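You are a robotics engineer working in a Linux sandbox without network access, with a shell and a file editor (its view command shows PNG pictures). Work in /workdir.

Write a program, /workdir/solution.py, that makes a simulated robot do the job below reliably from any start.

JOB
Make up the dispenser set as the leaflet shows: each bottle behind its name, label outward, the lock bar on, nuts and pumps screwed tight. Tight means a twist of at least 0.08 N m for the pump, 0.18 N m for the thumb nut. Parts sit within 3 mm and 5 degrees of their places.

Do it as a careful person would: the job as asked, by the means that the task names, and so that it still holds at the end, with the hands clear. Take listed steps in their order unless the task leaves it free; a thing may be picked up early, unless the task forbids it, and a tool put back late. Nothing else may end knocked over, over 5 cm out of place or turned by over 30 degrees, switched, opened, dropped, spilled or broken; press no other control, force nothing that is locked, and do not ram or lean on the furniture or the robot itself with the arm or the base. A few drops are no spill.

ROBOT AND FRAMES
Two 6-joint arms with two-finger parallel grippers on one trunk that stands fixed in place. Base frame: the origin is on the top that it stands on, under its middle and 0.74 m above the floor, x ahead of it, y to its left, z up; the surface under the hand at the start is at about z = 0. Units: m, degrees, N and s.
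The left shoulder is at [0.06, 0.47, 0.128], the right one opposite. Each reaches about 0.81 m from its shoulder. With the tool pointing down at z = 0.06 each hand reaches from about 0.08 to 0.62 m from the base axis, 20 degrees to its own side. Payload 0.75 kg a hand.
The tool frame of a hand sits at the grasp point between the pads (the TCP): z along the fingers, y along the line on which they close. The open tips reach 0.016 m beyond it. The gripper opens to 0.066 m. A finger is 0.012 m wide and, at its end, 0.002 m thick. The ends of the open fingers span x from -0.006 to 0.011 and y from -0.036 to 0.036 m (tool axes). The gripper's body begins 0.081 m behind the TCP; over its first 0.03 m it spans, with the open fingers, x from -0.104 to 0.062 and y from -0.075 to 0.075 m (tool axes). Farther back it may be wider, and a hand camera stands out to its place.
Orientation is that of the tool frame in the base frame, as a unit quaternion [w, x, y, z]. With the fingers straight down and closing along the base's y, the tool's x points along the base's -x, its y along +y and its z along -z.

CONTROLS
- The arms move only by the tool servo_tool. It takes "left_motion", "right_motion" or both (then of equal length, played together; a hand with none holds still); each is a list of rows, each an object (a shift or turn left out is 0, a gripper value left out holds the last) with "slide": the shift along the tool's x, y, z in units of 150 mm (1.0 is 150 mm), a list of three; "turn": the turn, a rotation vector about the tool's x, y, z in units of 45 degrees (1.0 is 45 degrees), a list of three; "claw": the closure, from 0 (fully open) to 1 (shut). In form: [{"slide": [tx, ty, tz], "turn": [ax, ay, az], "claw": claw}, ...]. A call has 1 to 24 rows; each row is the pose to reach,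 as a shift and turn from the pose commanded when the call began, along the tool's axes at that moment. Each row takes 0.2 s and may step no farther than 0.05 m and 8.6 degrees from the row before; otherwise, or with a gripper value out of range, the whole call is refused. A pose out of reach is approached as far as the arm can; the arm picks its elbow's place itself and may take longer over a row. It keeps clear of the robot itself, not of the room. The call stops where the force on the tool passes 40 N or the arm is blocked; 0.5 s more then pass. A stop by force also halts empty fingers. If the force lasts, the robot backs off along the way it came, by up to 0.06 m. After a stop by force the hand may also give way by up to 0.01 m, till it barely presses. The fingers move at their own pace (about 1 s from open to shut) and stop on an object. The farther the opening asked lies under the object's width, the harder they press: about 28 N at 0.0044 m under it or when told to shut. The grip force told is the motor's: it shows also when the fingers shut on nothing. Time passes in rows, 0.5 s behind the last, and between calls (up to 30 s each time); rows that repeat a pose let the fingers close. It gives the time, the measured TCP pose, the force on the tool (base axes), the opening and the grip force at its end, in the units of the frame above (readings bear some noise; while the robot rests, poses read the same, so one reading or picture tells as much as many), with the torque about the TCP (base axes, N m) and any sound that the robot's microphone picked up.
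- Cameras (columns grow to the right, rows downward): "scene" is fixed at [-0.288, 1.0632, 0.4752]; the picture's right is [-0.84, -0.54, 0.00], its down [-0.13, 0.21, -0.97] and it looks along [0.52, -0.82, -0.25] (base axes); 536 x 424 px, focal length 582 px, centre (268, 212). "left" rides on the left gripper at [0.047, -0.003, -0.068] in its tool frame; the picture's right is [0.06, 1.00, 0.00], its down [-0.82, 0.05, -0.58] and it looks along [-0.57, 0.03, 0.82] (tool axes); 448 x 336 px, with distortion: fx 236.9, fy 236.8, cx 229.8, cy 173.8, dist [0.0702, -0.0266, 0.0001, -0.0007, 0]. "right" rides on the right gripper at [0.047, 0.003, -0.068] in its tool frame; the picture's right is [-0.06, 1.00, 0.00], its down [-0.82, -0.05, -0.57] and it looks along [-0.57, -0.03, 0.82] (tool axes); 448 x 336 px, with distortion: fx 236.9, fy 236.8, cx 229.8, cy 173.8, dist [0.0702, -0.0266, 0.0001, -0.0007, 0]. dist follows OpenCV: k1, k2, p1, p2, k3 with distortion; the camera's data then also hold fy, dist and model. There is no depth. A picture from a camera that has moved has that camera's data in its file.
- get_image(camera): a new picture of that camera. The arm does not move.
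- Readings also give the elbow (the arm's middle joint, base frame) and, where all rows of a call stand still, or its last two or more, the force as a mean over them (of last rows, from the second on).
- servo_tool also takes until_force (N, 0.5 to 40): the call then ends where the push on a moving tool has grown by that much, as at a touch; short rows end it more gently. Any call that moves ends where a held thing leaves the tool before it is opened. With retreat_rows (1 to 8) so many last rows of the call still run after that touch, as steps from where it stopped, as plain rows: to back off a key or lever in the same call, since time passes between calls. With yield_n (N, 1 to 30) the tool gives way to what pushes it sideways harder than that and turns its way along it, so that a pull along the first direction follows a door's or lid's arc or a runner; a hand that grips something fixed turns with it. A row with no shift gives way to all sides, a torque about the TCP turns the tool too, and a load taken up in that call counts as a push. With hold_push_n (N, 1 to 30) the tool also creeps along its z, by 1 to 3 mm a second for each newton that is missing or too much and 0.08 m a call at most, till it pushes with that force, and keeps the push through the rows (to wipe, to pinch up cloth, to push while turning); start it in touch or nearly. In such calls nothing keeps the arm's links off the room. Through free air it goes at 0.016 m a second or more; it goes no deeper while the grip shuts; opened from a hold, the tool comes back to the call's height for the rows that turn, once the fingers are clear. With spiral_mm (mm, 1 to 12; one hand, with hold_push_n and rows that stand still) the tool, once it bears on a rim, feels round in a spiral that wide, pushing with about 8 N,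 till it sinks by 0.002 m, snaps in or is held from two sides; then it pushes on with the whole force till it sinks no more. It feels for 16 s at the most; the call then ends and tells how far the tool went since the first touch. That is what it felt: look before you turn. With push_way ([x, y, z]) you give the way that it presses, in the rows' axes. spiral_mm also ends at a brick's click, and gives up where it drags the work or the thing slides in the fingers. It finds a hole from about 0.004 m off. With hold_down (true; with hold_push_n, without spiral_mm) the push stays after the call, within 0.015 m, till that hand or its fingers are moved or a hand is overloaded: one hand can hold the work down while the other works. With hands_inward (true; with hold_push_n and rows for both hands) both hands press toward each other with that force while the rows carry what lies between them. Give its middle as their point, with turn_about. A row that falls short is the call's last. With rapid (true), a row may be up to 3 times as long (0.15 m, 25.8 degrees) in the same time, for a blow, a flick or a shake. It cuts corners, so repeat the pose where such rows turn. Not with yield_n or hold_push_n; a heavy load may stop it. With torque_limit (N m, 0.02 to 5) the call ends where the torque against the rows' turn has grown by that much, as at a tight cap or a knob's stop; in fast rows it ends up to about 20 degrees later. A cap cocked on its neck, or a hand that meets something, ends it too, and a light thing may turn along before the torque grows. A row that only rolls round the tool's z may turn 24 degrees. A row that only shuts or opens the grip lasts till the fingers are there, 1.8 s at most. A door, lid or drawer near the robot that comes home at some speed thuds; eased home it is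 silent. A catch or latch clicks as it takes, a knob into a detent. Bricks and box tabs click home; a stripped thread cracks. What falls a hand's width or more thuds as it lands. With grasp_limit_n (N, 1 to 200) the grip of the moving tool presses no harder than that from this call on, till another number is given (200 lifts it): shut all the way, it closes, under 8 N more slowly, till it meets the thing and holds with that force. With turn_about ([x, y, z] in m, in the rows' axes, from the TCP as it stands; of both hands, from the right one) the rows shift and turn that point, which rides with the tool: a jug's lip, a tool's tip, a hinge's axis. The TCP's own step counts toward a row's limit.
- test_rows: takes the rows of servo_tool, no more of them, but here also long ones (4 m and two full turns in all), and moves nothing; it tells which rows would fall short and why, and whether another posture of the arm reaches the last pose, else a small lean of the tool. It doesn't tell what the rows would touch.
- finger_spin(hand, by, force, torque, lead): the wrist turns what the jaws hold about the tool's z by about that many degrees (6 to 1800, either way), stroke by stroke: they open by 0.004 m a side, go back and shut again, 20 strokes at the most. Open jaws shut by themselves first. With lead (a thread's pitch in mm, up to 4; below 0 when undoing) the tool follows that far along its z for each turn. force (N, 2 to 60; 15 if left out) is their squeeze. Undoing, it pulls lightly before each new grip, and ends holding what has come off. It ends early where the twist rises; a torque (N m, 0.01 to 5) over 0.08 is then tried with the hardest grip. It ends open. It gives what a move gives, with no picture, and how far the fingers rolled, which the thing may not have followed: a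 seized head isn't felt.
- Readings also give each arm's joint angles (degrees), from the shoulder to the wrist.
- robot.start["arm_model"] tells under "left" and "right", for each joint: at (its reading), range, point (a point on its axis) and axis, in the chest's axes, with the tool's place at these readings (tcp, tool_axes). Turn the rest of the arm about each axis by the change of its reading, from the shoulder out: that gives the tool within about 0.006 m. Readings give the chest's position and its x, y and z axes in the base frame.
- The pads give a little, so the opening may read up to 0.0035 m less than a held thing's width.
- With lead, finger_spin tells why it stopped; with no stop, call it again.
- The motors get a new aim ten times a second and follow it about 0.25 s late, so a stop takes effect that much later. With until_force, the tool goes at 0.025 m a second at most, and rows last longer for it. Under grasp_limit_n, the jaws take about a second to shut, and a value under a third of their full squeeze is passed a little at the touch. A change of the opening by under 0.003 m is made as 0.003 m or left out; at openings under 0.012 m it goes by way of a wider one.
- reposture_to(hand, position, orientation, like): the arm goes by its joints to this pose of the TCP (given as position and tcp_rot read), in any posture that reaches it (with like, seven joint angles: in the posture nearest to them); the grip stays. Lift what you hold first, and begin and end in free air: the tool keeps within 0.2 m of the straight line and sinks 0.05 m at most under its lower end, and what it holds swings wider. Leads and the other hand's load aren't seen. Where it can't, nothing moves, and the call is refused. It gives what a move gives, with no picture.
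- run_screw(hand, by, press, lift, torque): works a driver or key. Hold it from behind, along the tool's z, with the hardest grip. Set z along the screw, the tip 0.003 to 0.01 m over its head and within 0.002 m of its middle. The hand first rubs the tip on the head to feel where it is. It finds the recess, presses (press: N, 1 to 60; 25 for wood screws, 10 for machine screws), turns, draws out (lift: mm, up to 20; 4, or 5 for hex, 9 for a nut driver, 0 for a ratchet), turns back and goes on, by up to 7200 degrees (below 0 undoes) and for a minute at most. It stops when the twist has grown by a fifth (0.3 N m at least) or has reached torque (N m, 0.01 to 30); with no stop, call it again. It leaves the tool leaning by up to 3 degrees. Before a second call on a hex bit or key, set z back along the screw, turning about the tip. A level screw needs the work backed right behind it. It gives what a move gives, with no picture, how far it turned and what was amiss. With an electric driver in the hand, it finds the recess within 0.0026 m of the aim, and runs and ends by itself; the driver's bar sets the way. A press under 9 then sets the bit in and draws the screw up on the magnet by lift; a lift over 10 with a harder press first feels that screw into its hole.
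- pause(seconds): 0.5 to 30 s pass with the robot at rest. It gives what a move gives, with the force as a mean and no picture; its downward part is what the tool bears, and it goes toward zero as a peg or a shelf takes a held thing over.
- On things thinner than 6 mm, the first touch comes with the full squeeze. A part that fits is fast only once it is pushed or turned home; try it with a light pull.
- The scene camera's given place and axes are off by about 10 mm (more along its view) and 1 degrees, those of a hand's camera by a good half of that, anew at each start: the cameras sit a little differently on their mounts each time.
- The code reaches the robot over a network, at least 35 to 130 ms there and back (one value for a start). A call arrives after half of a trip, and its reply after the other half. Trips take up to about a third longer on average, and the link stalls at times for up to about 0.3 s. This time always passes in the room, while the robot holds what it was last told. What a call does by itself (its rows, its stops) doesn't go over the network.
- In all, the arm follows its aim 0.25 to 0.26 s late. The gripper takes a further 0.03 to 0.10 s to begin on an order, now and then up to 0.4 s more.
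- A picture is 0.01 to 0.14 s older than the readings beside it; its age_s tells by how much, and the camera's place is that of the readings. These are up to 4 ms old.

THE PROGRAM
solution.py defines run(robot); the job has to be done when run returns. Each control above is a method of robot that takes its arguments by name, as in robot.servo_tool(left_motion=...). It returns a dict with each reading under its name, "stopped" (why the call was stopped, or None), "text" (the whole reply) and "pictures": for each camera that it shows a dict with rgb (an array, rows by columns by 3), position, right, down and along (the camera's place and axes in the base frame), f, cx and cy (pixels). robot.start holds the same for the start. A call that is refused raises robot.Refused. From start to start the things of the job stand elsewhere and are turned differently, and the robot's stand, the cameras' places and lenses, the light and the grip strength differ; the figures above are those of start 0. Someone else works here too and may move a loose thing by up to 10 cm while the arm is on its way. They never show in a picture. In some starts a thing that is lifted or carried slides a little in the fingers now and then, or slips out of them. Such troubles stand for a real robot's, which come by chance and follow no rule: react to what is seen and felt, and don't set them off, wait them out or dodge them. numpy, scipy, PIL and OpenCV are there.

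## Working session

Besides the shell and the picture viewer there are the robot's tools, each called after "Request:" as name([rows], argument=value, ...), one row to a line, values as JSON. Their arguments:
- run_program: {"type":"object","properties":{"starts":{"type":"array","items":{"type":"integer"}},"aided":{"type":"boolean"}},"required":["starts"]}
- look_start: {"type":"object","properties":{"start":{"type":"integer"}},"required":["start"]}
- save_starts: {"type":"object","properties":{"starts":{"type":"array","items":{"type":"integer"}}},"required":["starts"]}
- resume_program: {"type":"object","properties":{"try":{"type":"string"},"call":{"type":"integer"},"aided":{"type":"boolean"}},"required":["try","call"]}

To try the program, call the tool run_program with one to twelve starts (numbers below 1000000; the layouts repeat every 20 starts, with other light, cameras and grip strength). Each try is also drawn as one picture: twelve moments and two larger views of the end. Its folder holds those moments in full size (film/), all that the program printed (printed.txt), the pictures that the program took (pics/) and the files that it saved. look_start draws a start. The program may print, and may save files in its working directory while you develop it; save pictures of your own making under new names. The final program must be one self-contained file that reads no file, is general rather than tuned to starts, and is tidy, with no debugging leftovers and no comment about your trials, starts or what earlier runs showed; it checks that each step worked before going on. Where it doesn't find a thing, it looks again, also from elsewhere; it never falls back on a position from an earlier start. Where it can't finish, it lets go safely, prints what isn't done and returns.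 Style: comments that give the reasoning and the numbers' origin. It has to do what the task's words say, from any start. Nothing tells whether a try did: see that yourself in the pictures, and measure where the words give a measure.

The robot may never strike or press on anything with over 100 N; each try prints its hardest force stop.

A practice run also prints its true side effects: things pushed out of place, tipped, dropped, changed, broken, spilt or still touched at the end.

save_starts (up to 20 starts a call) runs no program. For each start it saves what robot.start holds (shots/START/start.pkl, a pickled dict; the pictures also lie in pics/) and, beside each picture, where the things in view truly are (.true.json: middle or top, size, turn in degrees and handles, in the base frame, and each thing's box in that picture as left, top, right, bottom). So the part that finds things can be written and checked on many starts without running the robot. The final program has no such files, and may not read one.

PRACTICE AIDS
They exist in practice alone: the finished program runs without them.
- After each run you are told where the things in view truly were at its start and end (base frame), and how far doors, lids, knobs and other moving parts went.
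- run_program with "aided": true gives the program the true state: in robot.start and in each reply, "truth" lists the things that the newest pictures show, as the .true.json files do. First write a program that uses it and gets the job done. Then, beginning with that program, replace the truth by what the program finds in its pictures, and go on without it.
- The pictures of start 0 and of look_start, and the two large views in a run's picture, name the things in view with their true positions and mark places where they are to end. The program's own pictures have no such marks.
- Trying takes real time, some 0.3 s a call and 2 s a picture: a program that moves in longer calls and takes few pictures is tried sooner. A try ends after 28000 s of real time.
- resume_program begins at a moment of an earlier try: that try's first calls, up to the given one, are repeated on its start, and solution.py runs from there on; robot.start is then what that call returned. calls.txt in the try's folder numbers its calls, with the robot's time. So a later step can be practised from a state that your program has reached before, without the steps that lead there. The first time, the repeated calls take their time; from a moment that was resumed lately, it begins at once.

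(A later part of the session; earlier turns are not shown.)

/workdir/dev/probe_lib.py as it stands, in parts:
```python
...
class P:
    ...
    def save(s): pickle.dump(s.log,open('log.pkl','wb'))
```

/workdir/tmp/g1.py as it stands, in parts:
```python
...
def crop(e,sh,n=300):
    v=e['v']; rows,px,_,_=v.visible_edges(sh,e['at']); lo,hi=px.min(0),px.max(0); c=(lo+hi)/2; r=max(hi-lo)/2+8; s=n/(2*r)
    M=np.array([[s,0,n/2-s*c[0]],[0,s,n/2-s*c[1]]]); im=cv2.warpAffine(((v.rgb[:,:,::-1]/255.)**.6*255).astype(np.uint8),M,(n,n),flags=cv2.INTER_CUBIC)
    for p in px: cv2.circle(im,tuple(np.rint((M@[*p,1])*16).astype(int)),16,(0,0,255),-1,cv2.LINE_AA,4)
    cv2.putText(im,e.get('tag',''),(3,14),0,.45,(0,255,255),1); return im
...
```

Request:
run_program(starts=[300,301,302,303,304,305,306,307,308,309,310,311])

```text
start 300: the program ran to its end; ended at 1254 s after 745 calls; force stops 0; side effects: none; picture: runs/080_start300/film.png
truly, at the start (base frame, m): dispenser stand middle [0.373, 0.031, 0.064], turned -15.0 degrees; shampoo bottle middle [0.365, 0.382, 0.068], turned -88.0 degrees; conditioner bottle middle [0.465, 0.386, 0.068], turned -88.0 degrees; body wash bottle middle [0.265, 0.377, 0.068], turned -88.0 degrees; lock bar middle [0.384, -0.241, 0.024], turned -1.0 degrees; pump middle [0.291, -0.329, 0.074], turned -91.0 degrees; pump middle [0.376, -0.33, 0.074], turned -91.0 degrees; thumb nut middle [0.318, 0.295, 0.016], turned 2.0 degrees; thumb nut middle [0.418, 0.299, 0.016], turned 2.0 degrees; blue bottle tray middle [0.366, 0.347, 0.007], turned -88.0 degrees; blue pump tray middle [0.383, -0.286, 0.047], turned -91.0 degrees; dispenser leaflet middle [0.691, -0.036, 0.133], turned -85.0 degrees
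truly, at the end (base frame, m): dispenser stand middle [0.222, -0.007, 0.064], turned 9.0 degrees; shampoo bottle middle [0.157, -0.017, 0.074], turned 7.0 degrees; conditioner bottle middle [0.222, -0.007, 0.074], turned 7.0 degrees; body wash bottle middle [0.288, 0.003, 0.074], turned 7.0 degrees; lock bar middle [0.223, -0.007, 0.112], turned 9.0 degrees; pump middle [0.287, -0.003, 0.1], turned -7.0 degrees; pump middle [0.159, -0.024, 0.1], turned 12.0 degrees; pump middle [0.222, -0.014, 0.1], turned -5.0 degrees; thumb nut middle [0.102, -0.026, 0.125], turned -60.0 degrees; thumb nut middle [0.343, 0.012, 0.125], turned -90.0 degrees; blue pump tray middle [0.383, -0.286, 0.047], turned -91.0 degrees; blue bottle tray middle [0.366, 0.347, 0.007], turned -88.0 degrees; spindle middle [0.295, 0.64, 0.056], turned 0.0 degrees; spindle middle [0.295, 0.69, 0.056], turned 0.0 degrees
The dispenser set is made up.

start 301: the program ran to its end; ended at 1253 s after 742 calls; force stops 0; side effects: none; picture: runs/080_start301/film.png
truly, at the start (base frame, m): dispenser stand middle [0.319, 0.011, 0.064], turned -6.0 degrees; shampoo bottle middle [0.38, 0.36, 0.068], turned -92.0 degrees; conditioner bottle middle [0.48, 0.356, 0.068], turned -92.0 degrees; body wash bottle middle [0.28, 0.364, 0.068], turned -92.0 degrees; lock bar middle [0.377, -0.172, 0.024], turned -8.0 degrees; pump middle [0.274, -0.249, 0.074], turned -98.0 degrees; pump middle [0.358, -0.26, 0.074], turned -98.0 degrees; thumb nut middle [0.327, 0.277, 0.016], turned -2.0 degrees; thumb nut middle [0.427, 0.273, 0.016], turned -2.0 degrees; blue pump tray middle [0.371, -0.216, 0.047], turned -98.0 degrees; blue bottle tray middle [0.379, 0.325, 0.007], turned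 -92.0 degrees; dispenser leaflet middle [0.684, 0.057, 0.133], turned -91.0 degrees
truly, at the end (base frame, m): dispenser stand middle [0.218, 0.004, 0.064], turned 11.0 degrees; shampoo bottle middle [0.153, -0.008, 0.074], turned 9.0 degrees; conditioner bottle middle [0.218, 0.004, 0.074], turned 9.0 degrees; body wash bottle middle [0.282, 0.016, 0.074], turned 9.0 degrees; lock bar middle [0.217, 0.003, 0.112], turned 10.0 degrees; pump middle [0.283, 0.01, 0.1], turned 9.0 degrees; pump middle [0.217, -0.002, 0.1], turned -5.0 degrees; pump middle [0.152, -0.014, 0.1], turned -7.0 degrees; thumb nut middle [0.337, 0.027, 0.125], turned -66.0 degrees; thumb nut middle [0.098, -0.018, 0.125], turned -83.0 degrees; blue pump tray middle [0.371, -0.216, 0.047], turned -98.0 degrees; blue bottle tray middle [0.379, 0.325, 0.007], turned -92.0 degrees; spindle middle [0.295, 0.64, 0.056], turned 0.0 degrees
The dispenser set is made up.

start 302: the program ran to its end; ended at 1325 s after 756 calls; force stops 0; side effects: none; picture: runs/080_start302/film.png
truly, at the start (base frame, m): dispenser stand middle [0.334, 0.048, 0.064], turned 0.0 degrees; shampoo bottle middle [0.345, 0.354, 0.068], turned -80.0 degrees; conditioner bottle middle [0.443, 0.37, 0.068], turned -80.0 degrees; body wash bottle middle [0.246, 0.337, 0.068], turned -80.0 degrees; lock bar middle [0.37, -0.178, 0.024], turned -7.0 degrees; pump middle [0.268, -0.256, 0.074], turned -97.0 degrees; pump middle [0.353, -0.267, 0.074], turned -97.0 degrees; pump middle [0.437, -0.277, 0.074], turned -97.0 degrees; thumb nut middle [0.31, 0.261, 0.016], turned 10.0 degrees; thumb nut middle [0.408, 0.278, 0.016], turned 10.0 degrees; blue bottle tray middle [0.35, 0.319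, 0.007], turned -80.0 degrees; blue pump tray middle [0.365, -0.223, 0.047], turned -97.0 degrees; dispenser leaflet middle [0.698, -0.009, 0.133], turned -83.0 degrees
truly, at the end (base frame, m): dispenser stand middle [0.212, 0.018, 0.064], turned 15.0 degrees; shampoo bottle middle [0.148, 0.002, 0.074], turned 13.0 degrees; conditioner bottle middle [0.211, 0.019, 0.074], turned 15.0 degrees; body wash bottle middle [0.275, 0.035, 0.074], turned 13.0 degrees; lock bar middle [0.212, 0.019, 0.112], turned 14.0 degrees; pump middle [0.275, 0.028, 0.1], turned -2.0 degrees; pump middle [0.213, 0.013, 0.1], turned 17.0 degrees; pump middle [0.147, -0.005, 0.1], turned -2.0 degrees; thumb nut middle [0.33, 0.049, 0.125], turned -47.0 degrees; thumb nut middle [0.093, -0.012, 0.125], turned -55.0 degrees; blue pump tray middle [0.364, -0.223, 0.047], turned -97.0 degrees; blue bottle tray middle [0.35, 0.319, 0.007], turned -80.0 degrees
The dispenser set is made up.

start 303: the program ran to its end; ended at 1379 s after 792 calls; force stops 0; side effects: none; picture: runs/080_start303/film.png
truly, at the start (base frame, m): dispenser stand middle [0.352, 0.051, 0.064], turned -176.0 degrees; shampoo bottle middle [0.349, 0.391, 0.068], turned -72.0 degrees; conditioner bottle middle [0.444, 0.422, 0.068], turned -72.0 degrees; body wash bottle middle [0.254, 0.36, 0.068], turned -72.0 degrees; lock bar middle [0.386, -0.247, 0.024], turned -1.0 degrees; pump middle [0.292, -0.335, 0.074], turned -91.0 degrees; pump middle [0.377, -0.337, 0.074], turned -91.0 degrees; pump middle [0.454, -0.315, 0.074], turned -114.0 degrees; thumb nut middle [0.328, 0.295, 0.016], turned 18.0 degrees; thumb nut middle [0.423, 0.326, 0.016], turned 18.0 degrees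; blue bottle tray middle [0.36, 0.358, 0.007], turned -72.0 degrees; blue pump tray middle [0.385, -0.292, 0.047], turned -91.0 degrees; dispenser leaflet middle [0.685, 0.013, 0.133], turned -99.0 degrees
truly, at the end (base frame, m): dispenser stand middle [0.197, 0.011, 0.064], turned -164.0 degrees; shampoo bottle middle [0.26, 0.029, 0.074], turned -166.0 degrees; conditioner bottle middle [0.196, 0.011, 0.074], turned -164.0 degrees; body wash bottle middle [0.134, -0.008, 0.074], turned -166.0 degrees; lock bar middle [0.196, 0.011, 0.112], turned 16.0 degrees; pump middle [0.196, 0.018, 0.1], turned -179.0 degrees; pump middle [0.134, -0.001, 0.1], turned 179.0 degrees; pump middle [0.26, 0.036, 0.1], turned -179.0 degrees; thumb nut middle [0.314, 0.045, 0.125], turned -65.0 degrees; thumb nut middle [0.08, -0.024, 0.125], turned -68.0 degrees; blue pump tray middle [0.385, -0.292, 0.047], turned -91.0 degrees; blue bottle tray middle [0.36, 0.358, 0.007], turned -72.0 degrees
The dispenser set is made up.

start 304: the program ran to its end; ended at 1499 s after 904 calls; force stops 0; side effects: none; picture: runs/080_start304/film.png
truly, at the start (base frame, m): dispenser stand middle [0.397, 0.026, 0.064], turned -111.0 degrees; shampoo bottle middle [0.363, 0.393, 0.068], turned -86.0 degrees; conditioner bottle middle [0.463, 0.401, 0.068], turned -86.0 degrees; body wash bottle middle [0.264, 0.385, 0.068], turned -86.0 degrees; lock bar middle [0.342, -0.236, 0.024], turned 12.0 degrees; pump middle [0.271, -0.343, 0.074], turned -78.0 degrees; pump middle [0.355, -0.325, 0.074], turned -78.0 degrees; thumb nut middle [0.32, 0.305, 0.016], turned 4.0 degrees; thumb nut middle [0.42, 0.312, 0.016], turned 4.0 degrees; blue pump tray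 middle [0.351, -0.28, 0.047], turned -78.0 degrees; blue bottle tray middle [0.366, 0.358, 0.007], turned -86.0 degrees; dispenser leaflet middle [0.656, 0.11, 0.133], turned -92.0 degrees
truly, at the end (base frame, m): dispenser stand middle [0.209, 0.004, 0.064], turned -170.0 degrees; shampoo bottle middle [0.274, 0.016, 0.074], turned -172.0 degrees; body wash bottle middle [0.144, -0.007, 0.074], turned -172.0 degrees; lock bar middle [0.209, 0.004, 0.112], turned 10.0 degrees; pump middle [0.21, 0.011, 0.1], turned 173.0 degrees; pump middle [0.144, -0.001, 0.1], turned -177.0 degrees; thumb nut middle [0.089, -0.017, 0.125], turned -64.0 degrees; blue pump tray middle [0.351, -0.28, 0.047], turned -78.0 degrees; blue bottle tray middle [0.366, 0.358, 0.007], turned -86.0 degrees; dispenser leaflet middle [0.656, 0.11, 0.133], turned -92.0 degrees
The dispenser set is made up.

start 305: the program ran to its end; ended at 1275 s after 763 calls; force stops 0; side effects: none; picture: runs/080_start305/film.png
truly, at the start (base frame, m): dispenser stand middle [0.327, 0.06, 0.064], turned 169.0 degrees; shampoo bottle middle [0.361, 0.368, 0.068], turned -97.0 degrees; conditioner bottle middle [0.46, 0.357, 0.068], turned -97.0 degrees; body wash bottle middle [0.261, 0.38, 0.068], turned -97.0 degrees; lock bar middle [0.371, -0.197, 0.024], turned -8.0 degrees; pump middle [0.268, -0.273, 0.074], turned -98.0 degrees; pump middle [0.352, -0.285, 0.074], turned -98.0 degrees; pump middle [0.436, -0.297, 0.074], turned -98.0 degrees; thumb nut middle [0.301, 0.29, 0.016], turned -7.0 degrees; thumb nut middle [0.4, 0.278, 0.016], turned -7.0 degrees; blue bottle tray middle [0.357, 0.334, 0.007], turned -97.0 degrees; blue pump tray middle [0.365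, -0.241, 0.047], turned -98.0 degrees; dispenser leaflet middle [0.673, -0.012, 0.133], turned -93.0 degrees
truly, at the end (base frame, m): dispenser stand middle [0.23, 0.004, 0.064], turned -168.0 degrees; shampoo bottle middle [0.295, 0.017, 0.074], turned -170.0 degrees; conditioner bottle middle [0.23, 0.004, 0.074], turned -170.0 degrees; body wash bottle middle [0.165, -0.01, 0.074], turned -170.0 degrees; lock bar middle [0.23, 0.005, 0.112], turned 12.0 degrees; pump middle [0.165, -0.003, 0.1], turned 179.0 degrees; pump middle [0.232, 0.01, 0.1], turned 159.0 degrees; pump middle [0.295, 0.024, 0.1], turned 175.0 degrees; thumb nut middle [0.349, 0.029, 0.125], turned -103.0 degrees; thumb nut middle [0.111, -0.021, 0.125], turned -82.0 degrees; blue pump tray middle [0.364, -0.242, 0.047], turned -98.0 degrees; blue bottle tray middle [0.357, 0.334, 0.007], turned -97.0 degrees; spindle middle [0.295, 0.64, 0.056], turned 0.0 degrees; divider middle [0.185, 0.643, 0.044], turned -90.0 degrees; spindle middle [0.295, 0.69, 0.056], turned 0.0 degrees; divider middle [0.185, 0.691, 0.044], turned -90.0 degrees
The dispenser set is made up.

start 306: the program ran to its end; ended at 1298 s after 758 calls; force stops 0; side effects: none; picture: runs/080_start306/film.png
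truly, at the start (base frame, m): dispenser stand middle [0.381, 0.096, 0.064], turned 20.0 degrees; shampoo bottle middle [0.381, 0.37, 0.068], turned -102.0 degrees; conditioner bottle middle [0.479, 0.349, 0.068], turned -102.0 degrees; body wash bottle middle [0.283, 0.391, 0.068], turned -102.0 degrees; lock bar middle [0.375, -0.207, 0.024], turned -2.0 degrees; pump middle [0.28, -0.293, 0.074], turned -92.0 degrees; pump middle [0.365, -0.297, 0.074], turned -92.0 degrees; pump middle [0.45, -0.3, 0.074], turned -92.0 degrees; thumb nut middle [0.315, 0.297, 0.016], turned -12.0 degrees; thumb nut middle [0.412, 0.276, 0.016], turned -12.0 degrees; blue pump tray middle [0.373, -0.252, 0.047], turned -92.0 degrees; blue bottle tray middle [0.374, 0.336, 0.007], turned -102.0 degrees; dispenser leaflet middle [0.674, 0.136, 0.133], turned -92.0 degrees
truly, at the end (base frame, m): dispenser stand middle [0.226, 0.005, 0.064], turned 12.0 degrees; shampoo bottle middle [0.161, -0.008, 0.074], turned 10.0 degrees; conditioner bottle middle [0.226, 0.005, 0.074], turned 10.0 degrees; body wash bottle middle [0.29, 0.018, 0.074], turned 10.0 degrees; lock bar middle [0.225, 0.004, 0.112], turned 11.0 degrees; pump middle [0.29, 0.012, 0.1], turned -5.0 degrees; pump middle [0.227, -0.002, 0.1], turned 10.0 degrees; pump middle [0.162, -0.015, 0.1], turned 9.0 degrees; thumb nut middle [0.106, -0.02, 0.125], turned -78.0 degrees; thumb nut middle [0.345, 0.029, 0.125], turned -84.0 degrees; blue pump tray middle [0.373, -0.252, 0.047], turned -92.0 degrees; blue bottle tray middle [0.374, 0.336, 0.007], turned -102.0 degrees; dispenser leaflet middle [0.674, 0.136, 0.133], turned -92.0 degrees
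The dispenser set is made up.

start 307: the program ran to its end; ended at 1302 s after 761 calls; force stops 0; side effects: none; picture: runs/080_start307/film.png
truly, at the start (base frame, m): dispenser stand middle [0.379, -0.006, 0.064], turned 142.0 degrees; shampoo bottle middle [0.355, 0.347, 0.068], turned -86.0 degrees; conditioner bottle middle [0.455, 0.354, 0.068], turned -86.0 degrees; body wash bottle middle [0.255, 0.339, 0.068], turned -86.0 degrees; lock bar middle [0.382, -0.245, 0.024], turned -6.0 degrees; pump middle [0.281, -0.325, 0.074], turned -96.0 degrees; pump middle [0.366, -0.334, 0.074], turned -96.0 degrees; pump middle [0.45, -0.343, 0.074], turned -96.0 degrees; thumb nut middle [0.311, 0.258, 0.016], turned 4.0 degrees; thumb nut middle [0.411, 0.265, 0.016], turned 4.0 degrees; blue bottle tray middle [0.358, 0.312, 0.007], turned -86.0 degrees; blue pump tray middle [0.377, -0.29, 0.047], turned -96.0 degrees; dispenser leaflet middle [0.679, 0.115, 0.133], turned -92.0 degrees
truly, at the end (base frame, m): dispenser stand middle [0.22, 0.002, 0.064], turned -169.0 degrees; shampoo bottle middle [0.284, 0.015, 0.074], turned -171.0 degrees; conditioner bottle middle [0.22, 0.002, 0.074], turned -169.0 degrees; body wash bottle middle [0.155, -0.01, 0.074], turned -171.0 degrees; lock bar middle [0.22, 0.002, 0.112], turned 11.0 degrees; pump middle [0.221, 0.008, 0.1], turned 175.0 degrees; pump middle [0.154, -0.004, 0.1], turned -172.0 degrees; pump middle [0.285, 0.021, 0.1], turned 174.0 degrees; thumb nut middle [0.1, -0.021, 0.125], turned -67.0 degrees; thumb nut middle [0.339, 0.025, 0.125], turned -80.0 degrees; blue pump tray middle [0.377, -0.29, 0.047], turned -96.0 degrees; blue bottle tray middle [0.358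, 0.312, 0.007], turned -86.0 degrees; dispenser leaflet middle [0.679, 0.115, 0.133], turned -92.0 degrees
The dispenser set is made up.

start 308: the program ran to its end; ended at 1458 s after 858 calls; force stops 0; side effects: none; picture: runs/080_start308/film.png
truly, at the start (base frame, m): dispenser stand middle [0.373, 0.028, 0.064], turned -148.0 degrees; shampoo bottle middle [0.364, 0.379, 0.068], turned -99.0 degrees; conditioner bottle middle [0.463, 0.364, 0.068], turned -99.0 degrees; body wash bottle middle [0.265, 0.394, 0.068], turned -99.0 degrees; lock bar middle [0.338, -0.231, 0.024], turned 18.0 degrees; pump middle [0.277, -0.344, 0.074], turned -72.0 degrees; pump middle [0.354, -0.336, 0.074], turned 162.0 degrees; pump middle [0.44, -0.293, 0.074], turned -72.0 degrees; thumb nut middle [0.302, 0.303, 0.016], turned -9.0 degrees; thumb nut middle [0.401, 0.288, 0.016], turned -9.0 degrees; blue pump tray middle [0.351, -0.274, 0.047], turned -72.0 degrees; blue bottle tray middle [0.359, 0.345, 0.007], turned -99.0 degrees; dispenser leaflet middle [0.651, -0.053, 0.133], turned -91.0 degrees
truly, at the end (base frame, m): dispenser stand middle [0.227, 0.007, 0.064], turned -168.0 degrees; conditioner bottle middle [0.227, 0.007, 0.074], turned -169.0 degrees; body wash bottle middle [0.162, -0.007, 0.074], turned -170.0 degrees; lock bar middle [0.226, 0.006, 0.112], turned 12.0 degrees; pump middle [0.168, -0.005, 0.1], turned 108.0 degrees; pump middle [0.226, 0.013, 0.1], turned -178.0 degrees; thumb nut middle [0.108, -0.019, 0.125], turned -96.0 degrees; blue pump tray middle [0.351, -0.274, 0.047], turned -72.0 degrees; blue bottle tray middle [0.359, 0.345, 0.007], turned -99.0 degrees; spindle middle [0.295, 0.64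, 0.056], turned 0.0 degrees; divider middle [0.185, 0.643, 0.044], turned -90.0 degrees; spindle middle [0.295, 0.69, 0.056], turned 0.0 degrees; dispenser leaflet middle [0.651, -0.053, 0.133], turned -91.0 degrees; divider middle [0.185, 0.691, 0.044], turned -90.0 degrees
The dispenser set is made up.

start 309: the program ran to its end; ended at 1380 s after 803 calls; force stops 0; side effects: none; picture: runs/080_start309/film.png
truly, at the start (base frame, m): dispenser stand middle [0.37, 0.033, 0.064], turned -177.0 degrees; shampoo bottle middle [0.343, 0.361, 0.068], turned -100.0 degrees; conditioner bottle middle [0.441, 0.343, 0.068], turned -100.0 degrees; body wash bottle middle [0.244, 0.379, 0.068], turned -100.0 degrees; lock bar middle [0.375, -0.118, 0.024], turned -6.0 degrees; pump middle [0.275, -0.198, 0.074], turned -96.0 degrees; pump middle [0.347, -0.188, 0.074], turned -63.0 degrees; pump middle [0.444, -0.215, 0.074], turned -96.0 degrees; thumb nut middle [0.279, 0.286, 0.016], turned -10.0 degrees; thumb nut middle [0.377, 0.268, 0.016], turned -10.0 degrees; blue pump tray middle [0.371, -0.162, 0.047], turned -96.0 degrees; blue bottle tray middle [0.337, 0.326, 0.007], turned -100.0 degrees; dispenser leaflet middle [0.689, -0.02, 0.133], turned -88.0 degrees
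truly, at the end (base frame, m): dispenser stand middle [0.22, 0.004, 0.064], turned -165.0 degrees; shampoo bottle middle [0.284, 0.021, 0.074], turned -167.0 degrees; conditioner bottle middle [0.22, 0.004, 0.074], turned -167.0 degrees; body wash bottle middle [0.156, -0.012, 0.074], turned -167.0 degrees; lock bar middle [0.219, 0.005, 0.112], turned 15.0 degrees; pump middle [0.154, -0.006, 0.1], turned -167.0 degrees; pump middle [0.22, 0.011, 0.1], turned -179.0 degrees; pump middle [0.284, 0.027, 0.1], turned 176.0 degrees; thumb nut middle [0.338, 0.035, 0.125], turned -73.0 degrees; thumb nut middle [0.102, -0.027, 0.125], turned 160.0 degrees; blue bottle tray middle [0.337, 0.326, 0.007], turned -100.0 degrees; blue pump tray middle [0.37, -0.164, 0.047], turned -95.0 degrees; spindle middle [0.295, 0.64, 0.056], turned 0.0 degrees; divider middle [0.185, 0.643, 0.044], turned -90.0 degrees; spindle middle [0.295, 0.69, 0.056], turned 0.0 degrees; divider middle [0.185, 0.691, 0.044], turned -90.0 degrees
The dispenser set is made up.

start 310: the program ran to its end; ended at 1334 s after 766 calls; force stops 0; side effects: none; picture: runs/080_start310/film.png
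truly, at the start (base frame, m): dispenser stand middle [0.338, -0.039, 0.064], turned -170.0 degrees; shampoo bottle middle [0.362, 0.378, 0.068], turned -90.0 degrees; conditioner bottle middle [0.462, 0.378, 0.068], turned -90.0 degrees; body wash bottle middle [0.262, 0.377, 0.068], turned -90.0 degrees; lock bar middle [0.358, -0.202, 0.024], turned 3.0 degrees; pump middle [0.271, -0.296, 0.074], turned -87.0 degrees; pump middle [0.356, -0.292, 0.074], turned -87.0 degrees; pump middle [0.44, -0.273, 0.074], turned -15.0 degrees; thumb nut middle [0.312, 0.292, 0.016], turned 0.0 degrees; thumb nut middle [0.412, 0.293, 0.016], turned 0.0 degrees; blue pump tray middle [0.36, -0.247, 0.047], turned -87.0 degrees; blue bottle tray middle [0.362, 0.343, 0.007], turned -90.0 degrees; dispenser leaflet middle [0.632, 0.118, 0.133], turned -90.0 degrees
truly, at the end (base frame, m): dispenser stand middle [0.219, 0.002, 0.064], turned -170.0 degrees; shampoo bottle middle [0.284, 0.013, 0.074], turned -172.0 degrees; conditioner bottle middle [0.219, 0.002, 0.074], turned -172.0 degrees; body wash bottle middle [0.154, -0.009, 0.074], turned -172.0 degrees; lock bar middle [0.218, 0.002, 0.112], turned 10.0 degrees; pump middle [0.283, 0.019, 0.1], turned -171.0 degrees; pump middle [0.154, -0.003, 0.1], turned 172.0 degrees; pump middle [0.219, 0.008, 0.1], turned 173.0 degrees; thumb nut middle [0.339, 0.022, 0.125], turned -77.0 degrees; thumb nut middle [0.098, -0.019, 0.125], turned -77.0 degrees; blue pump tray middle [0.36, -0.247, 0.047], turned -87.0 degrees; blue bottle tray middle [0.362, 0.343, 0.007], turned -90.0 degrees; dispenser leaflet middle [0.632, 0.118, 0.133], turned -90.0 degrees
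The dispenser set is made up.

start 311: the program ran to its end; ended at 1360 s after 800 calls; force stops 0; side effects: none; picture: runs/080_start311/film.png
truly, at the start (base frame, m): dispenser stand middle [0.333, 0.039, 0.064], turned 179.0 degrees; shampoo bottle middle [0.34, 0.354, 0.068], turned -90.0 degrees; conditioner bottle middle [0.44, 0.355, 0.068], turned -90.0 degrees; body wash bottle middle [0.24, 0.354, 0.068], turned -90.0 degrees; lock bar middle [0.353, -0.176, 0.024], turned 15.0 degrees; pump middle [0.289, -0.287, 0.074], turned -75.0 degrees; pump middle [0.371, -0.264, 0.074], turned -75.0 degrees; pump middle [0.453, -0.242, 0.074], turned -75.0 degrees; thumb nut middle [0.29, 0.269, 0.016], turned 0.0 degrees; thumb nut middle [0.39, 0.269, 0.016], turned 0.0 degrees; blue bottle tray middle [0.34, 0.319, 0.007], turned -90.0 degrees; blue pump tray middle [0.365, -0.219, 0.047], turned -75.0 degrees
truly, at the end (base frame, m): dispenser stand middle [0.214, 0.013, 0.064], turned -165.0 degrees; shampoo bottle middle [0.278, 0.03, 0.074], turned -167.0 degrees; conditioner bottle middle [0.214, 0.013, 0.074], turned -167.0 degrees; body wash bottle middle [0.151, -0.004, 0.074], turned -166.0 degrees; lock bar middle [0.214, 0.013, 0.112], turned 15.0 degrees; pump middle [0.149, 0.002, 0.1], turned -166.0 degrees; pump middle [0.216, 0.019, 0.1], turned 167.0 degrees; pump middle [0.278, 0.037, 0.1], turned 179.0 degrees; thumb nut middle [0.332, 0.045, 0.125], turned -51.0 degrees; thumb nut middle [0.097, -0.019, 0.125], turned -92.0 degrees; blue pump tray middle [0.365, -0.219, 0.047], turned -75.0 degrees; blue bottle tray middle [0.34, 0.319, 0.007], turned -90.0 degrees; spindle middle [0.295, 0.64,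 0.056], turned 0.0 degrees; divider middle [0.185, 0.643, 0.044], turned -90.0 degrees; spindle middle [0.295, 0.69, 0.056], turned 0.0 degrees
The dispenser set is made up.
```

```bash
cd /workdir; ls runs/080_start304 runs/080_start304/film; tail -3 runs/080_start304/calls.txt; python3 - <<'E'
from PIL import Image
ims=[Image.open(f'runs/080_start{s}/film.png').crop((60,600,580,1000)) for s in range(300,312)]
W,H=ims[0].size
for k in range(2):
    m=Image.new('RGB',(W*3,H*2))
    for i,im in enumerate(ims[6*k:6*k+6]): m.paste(im,(W*(i%3),H*(i//3)))
    m.save(f'tmp/end{k}.png')
E
```

```text
runs/080_start304:
calls.txt
film
film.png
pics
printed.txt
solution.py

runs/080_start304/film:
00_0s.png
01_57s.png
02_100s.png
03_171s.png
04_235s.png
05_367s.png
06_511s.png
07_745s.png
08_871s.png
09_1072s.png
10_1268s.png
11_1499s.png
902 1494.2 s servo_tool
903 1495.8 s servo_tool
904 1498.8 s servo_tool
```

View /workdir/runs/080_start304/film.png

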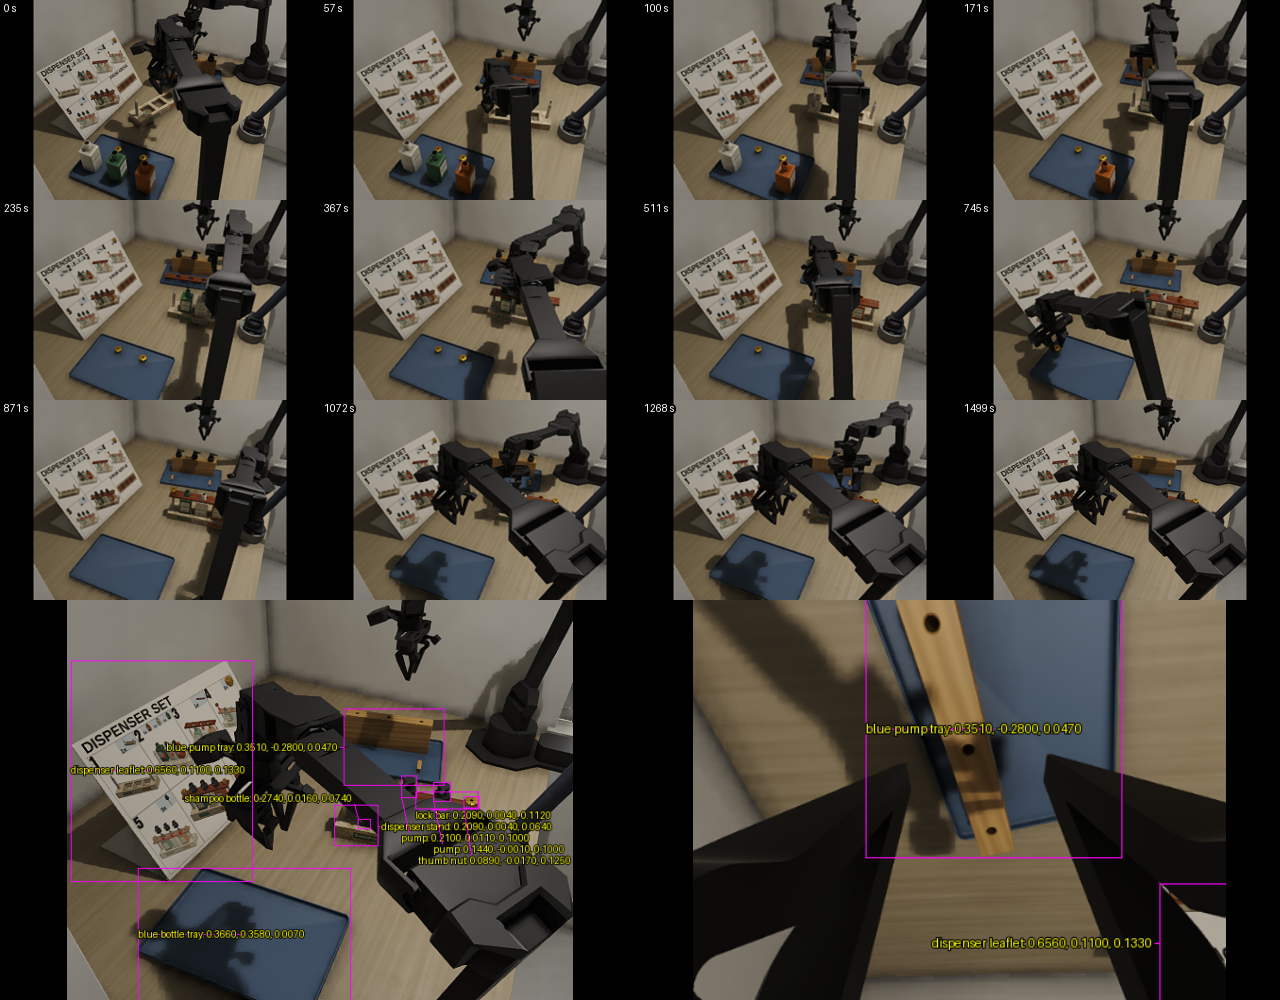

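View /workdir/runs/080_start308/film.png

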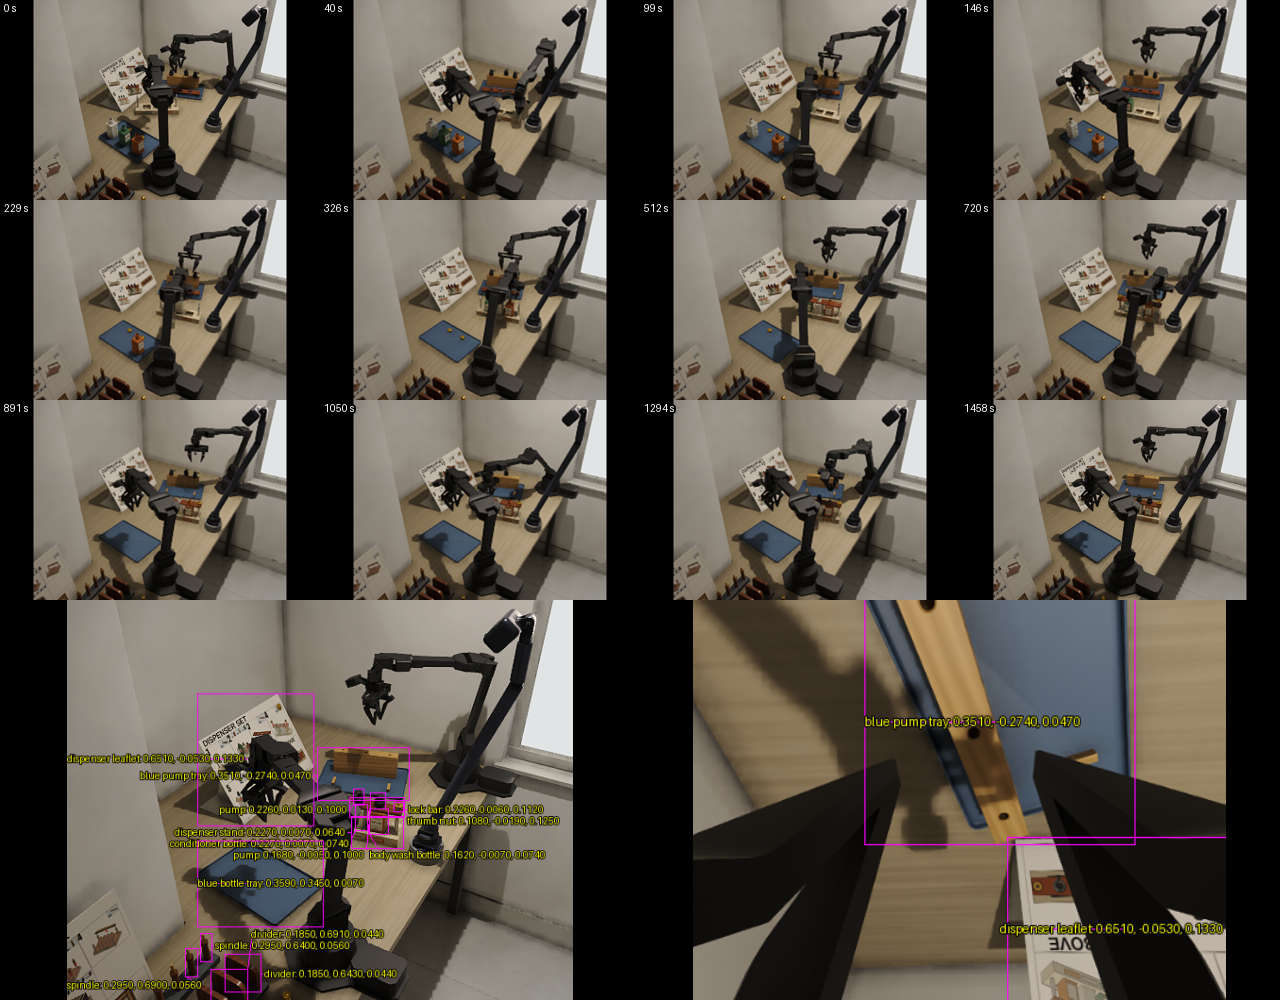

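```bash
cd /workdir; ls runs/080_start304/pics | grep png | wc -l; ls runs/080_start304/pics | grep png | tail -3; grep -v "servo_tool\|get_image" runs/080_start304/calls.txt | tr '\n' ';' | cut -c1-1500; python3 - <<'E'
import glob,os,numpy as np
from PIL import Image,ImageDraw
def pics(s): return sorted(glob.glob(f'runs/080_start{s}/pics/*.png'),key=lambda f:int(os.path.basename(f).split('_')[0]))
def sheet(fs,out,cols,sc):
    W,H=int(448*sc),int(336*sc); m=Image.new('RGB',(W*cols,H*((len(fs)+cols-1)//cols)))
    for i,f in enumerate(fs):
        im=Image.open(f).convert('RGB').resize((W,H)).point(lambda v:255*(v/255)**.7); ImageDraw.Draw(im).text((3,3),f.split('_start')[1].replace('pics/',''),fill='yellow'); m.paste(im,(W*(i%cols),H*(i//cols)))
    m.save(out)
calls=[l.split() for l in open('runs/080_start304/calls.txt')]
g=[c for c in calls if c[-1]=='get_image']; P=[p for p in pics(304) if not os.path.basename(p).startswith('000')]
print(len(g),len(P))
sel=[p for c,p in zip(g,P) if 590<float(c[1])<830]; print(len(sel))
sheet(sel[:35],'tmp/m.png',7,.5)
E
```

```text
213
929_right.png
942_right.png
950_right.png
22 39.6 s reposture_to;38 64.2 s reposture_to;82 131.7 s reposture_to;129 201.8 s reposture_to;173 264.2 s reposture_to;264 410.4 s reposture_to;297 460.4 s reposture_to;299 462.1 s test_rows;300 462.2 s test_rows;390 630.1 s reposture_to;419 663.1 s reposture_to;444 692.3 s reposture_to;499 776.0 s reposture_to;501 777.3 s test_rows;502 777.4 s test_rows;567 918.6 s reposture_to;622 1016.7 s reposture_to;624 1017.8 s test_rows;625 1017.9 s test_rows;678 1108.7 s reposture_to;731 1208.9 s reposture_to;733 1209.9 s test_rows;734 1210.0 s test_rows;791 1303.8 s reposture_to;831 1387.7 s reposture_to;833 1388.8 s test_rows;834 1388.8 s test_rows;890 1480.7 s reposture_to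;
210 210
24
```

View /workdir/tmp/m.png

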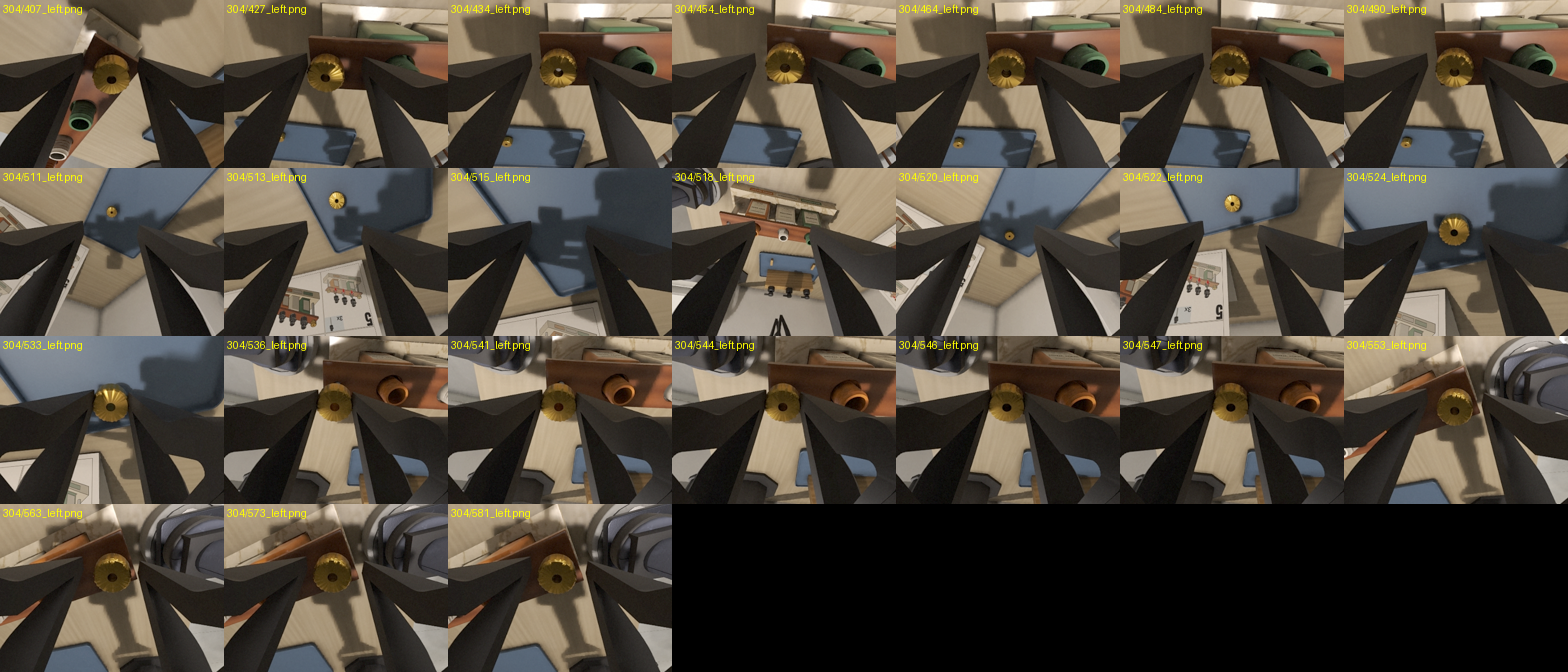

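```bash
cd /workdir; cat > tmp/sheet.py <<'E'
import glob,os,numpy as np
from PIL import Image,ImageDraw
def pics(r,s): return [p for p in sorted(glob.glob(f'runs/{r}_start{s}/pics/*.png'),key=lambda f:int(os.path.basename(f).split('_')[0])) if not os.path.basename(p).startswith('000')]
def sheet(fs,out,cols,sc):
    W,H=int(448*sc),int(336*sc); m=Image.new('RGB',(W*cols,H*((len(fs)+cols-1)//cols)))
    for i,f in enumerate(fs):
        im=Image.open(f).convert('RGB').resize((W,H)).point(lambda v:255*(v/255)**.7); ImageDraw.Draw(im).text((3,3),f.split('_start')[1].replace('pics/',''),fill='yellow'); m.paste(im,(W*(i%cols),H*(i//cols)))
    m.save(out)
def timed(r,s):
    g=[l.split() for l in open(f'runs/{r}_start{s}/calls.txt') if l.split()[-1]=='get_image']
    return [(float(c[1]),p) for c,p in zip(g,pics(r,s))]
E
python3 - <<'E'
import sys; sys.path.insert(0,'tmp')
from sheet import *
fs=[]
for s in (304,308):
    P=pics('080',s); fs+=P[-48::4]
sheet(fs,'tmp/m.png',6,.58)
# per-run structure: times of the test_rows pairs (one per screwed part) and number of repostures
for s in range(300,312):
    c=[l.split() for l in open(f'runs/080_start{s}/calls.txt')]
    print(s,[round(float(x[1])) for x in c if x[-1]=='test_rows'][::2],sum(x[-1]=='reposture_to' for x in c),c[-1][1])
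E
```

```text
300 [389, 583, 805, 987, 1154] 14 1254.3
301 [393, 578, 801, 972, 1150] 16 1252.7
302 [397, 607, 842, 1026, 1202] 14 1325.2
303 [495, 688, 907, 1095, 1274] 18 1378.5
304 [462, 777, 1018, 1210, 1389] 18 1498.8
305 [390, 587, 818, 995, 1171] 16 1275.3
306 [416, 608, 834, 1016, 1187] 16 1298.4
307 [414, 626, 844, 1027, 1198] 17 1301.6
308 [444, 741, 978, 1163, 1337] 18 1457.8
309 [427, 661, 900, 1088, 1272] 16 1380.2
310 [411, 604, 852, 1033, 1221] 16 1333.9
311 [436, 659, 880, 1072, 1250] 15 1359.8
```

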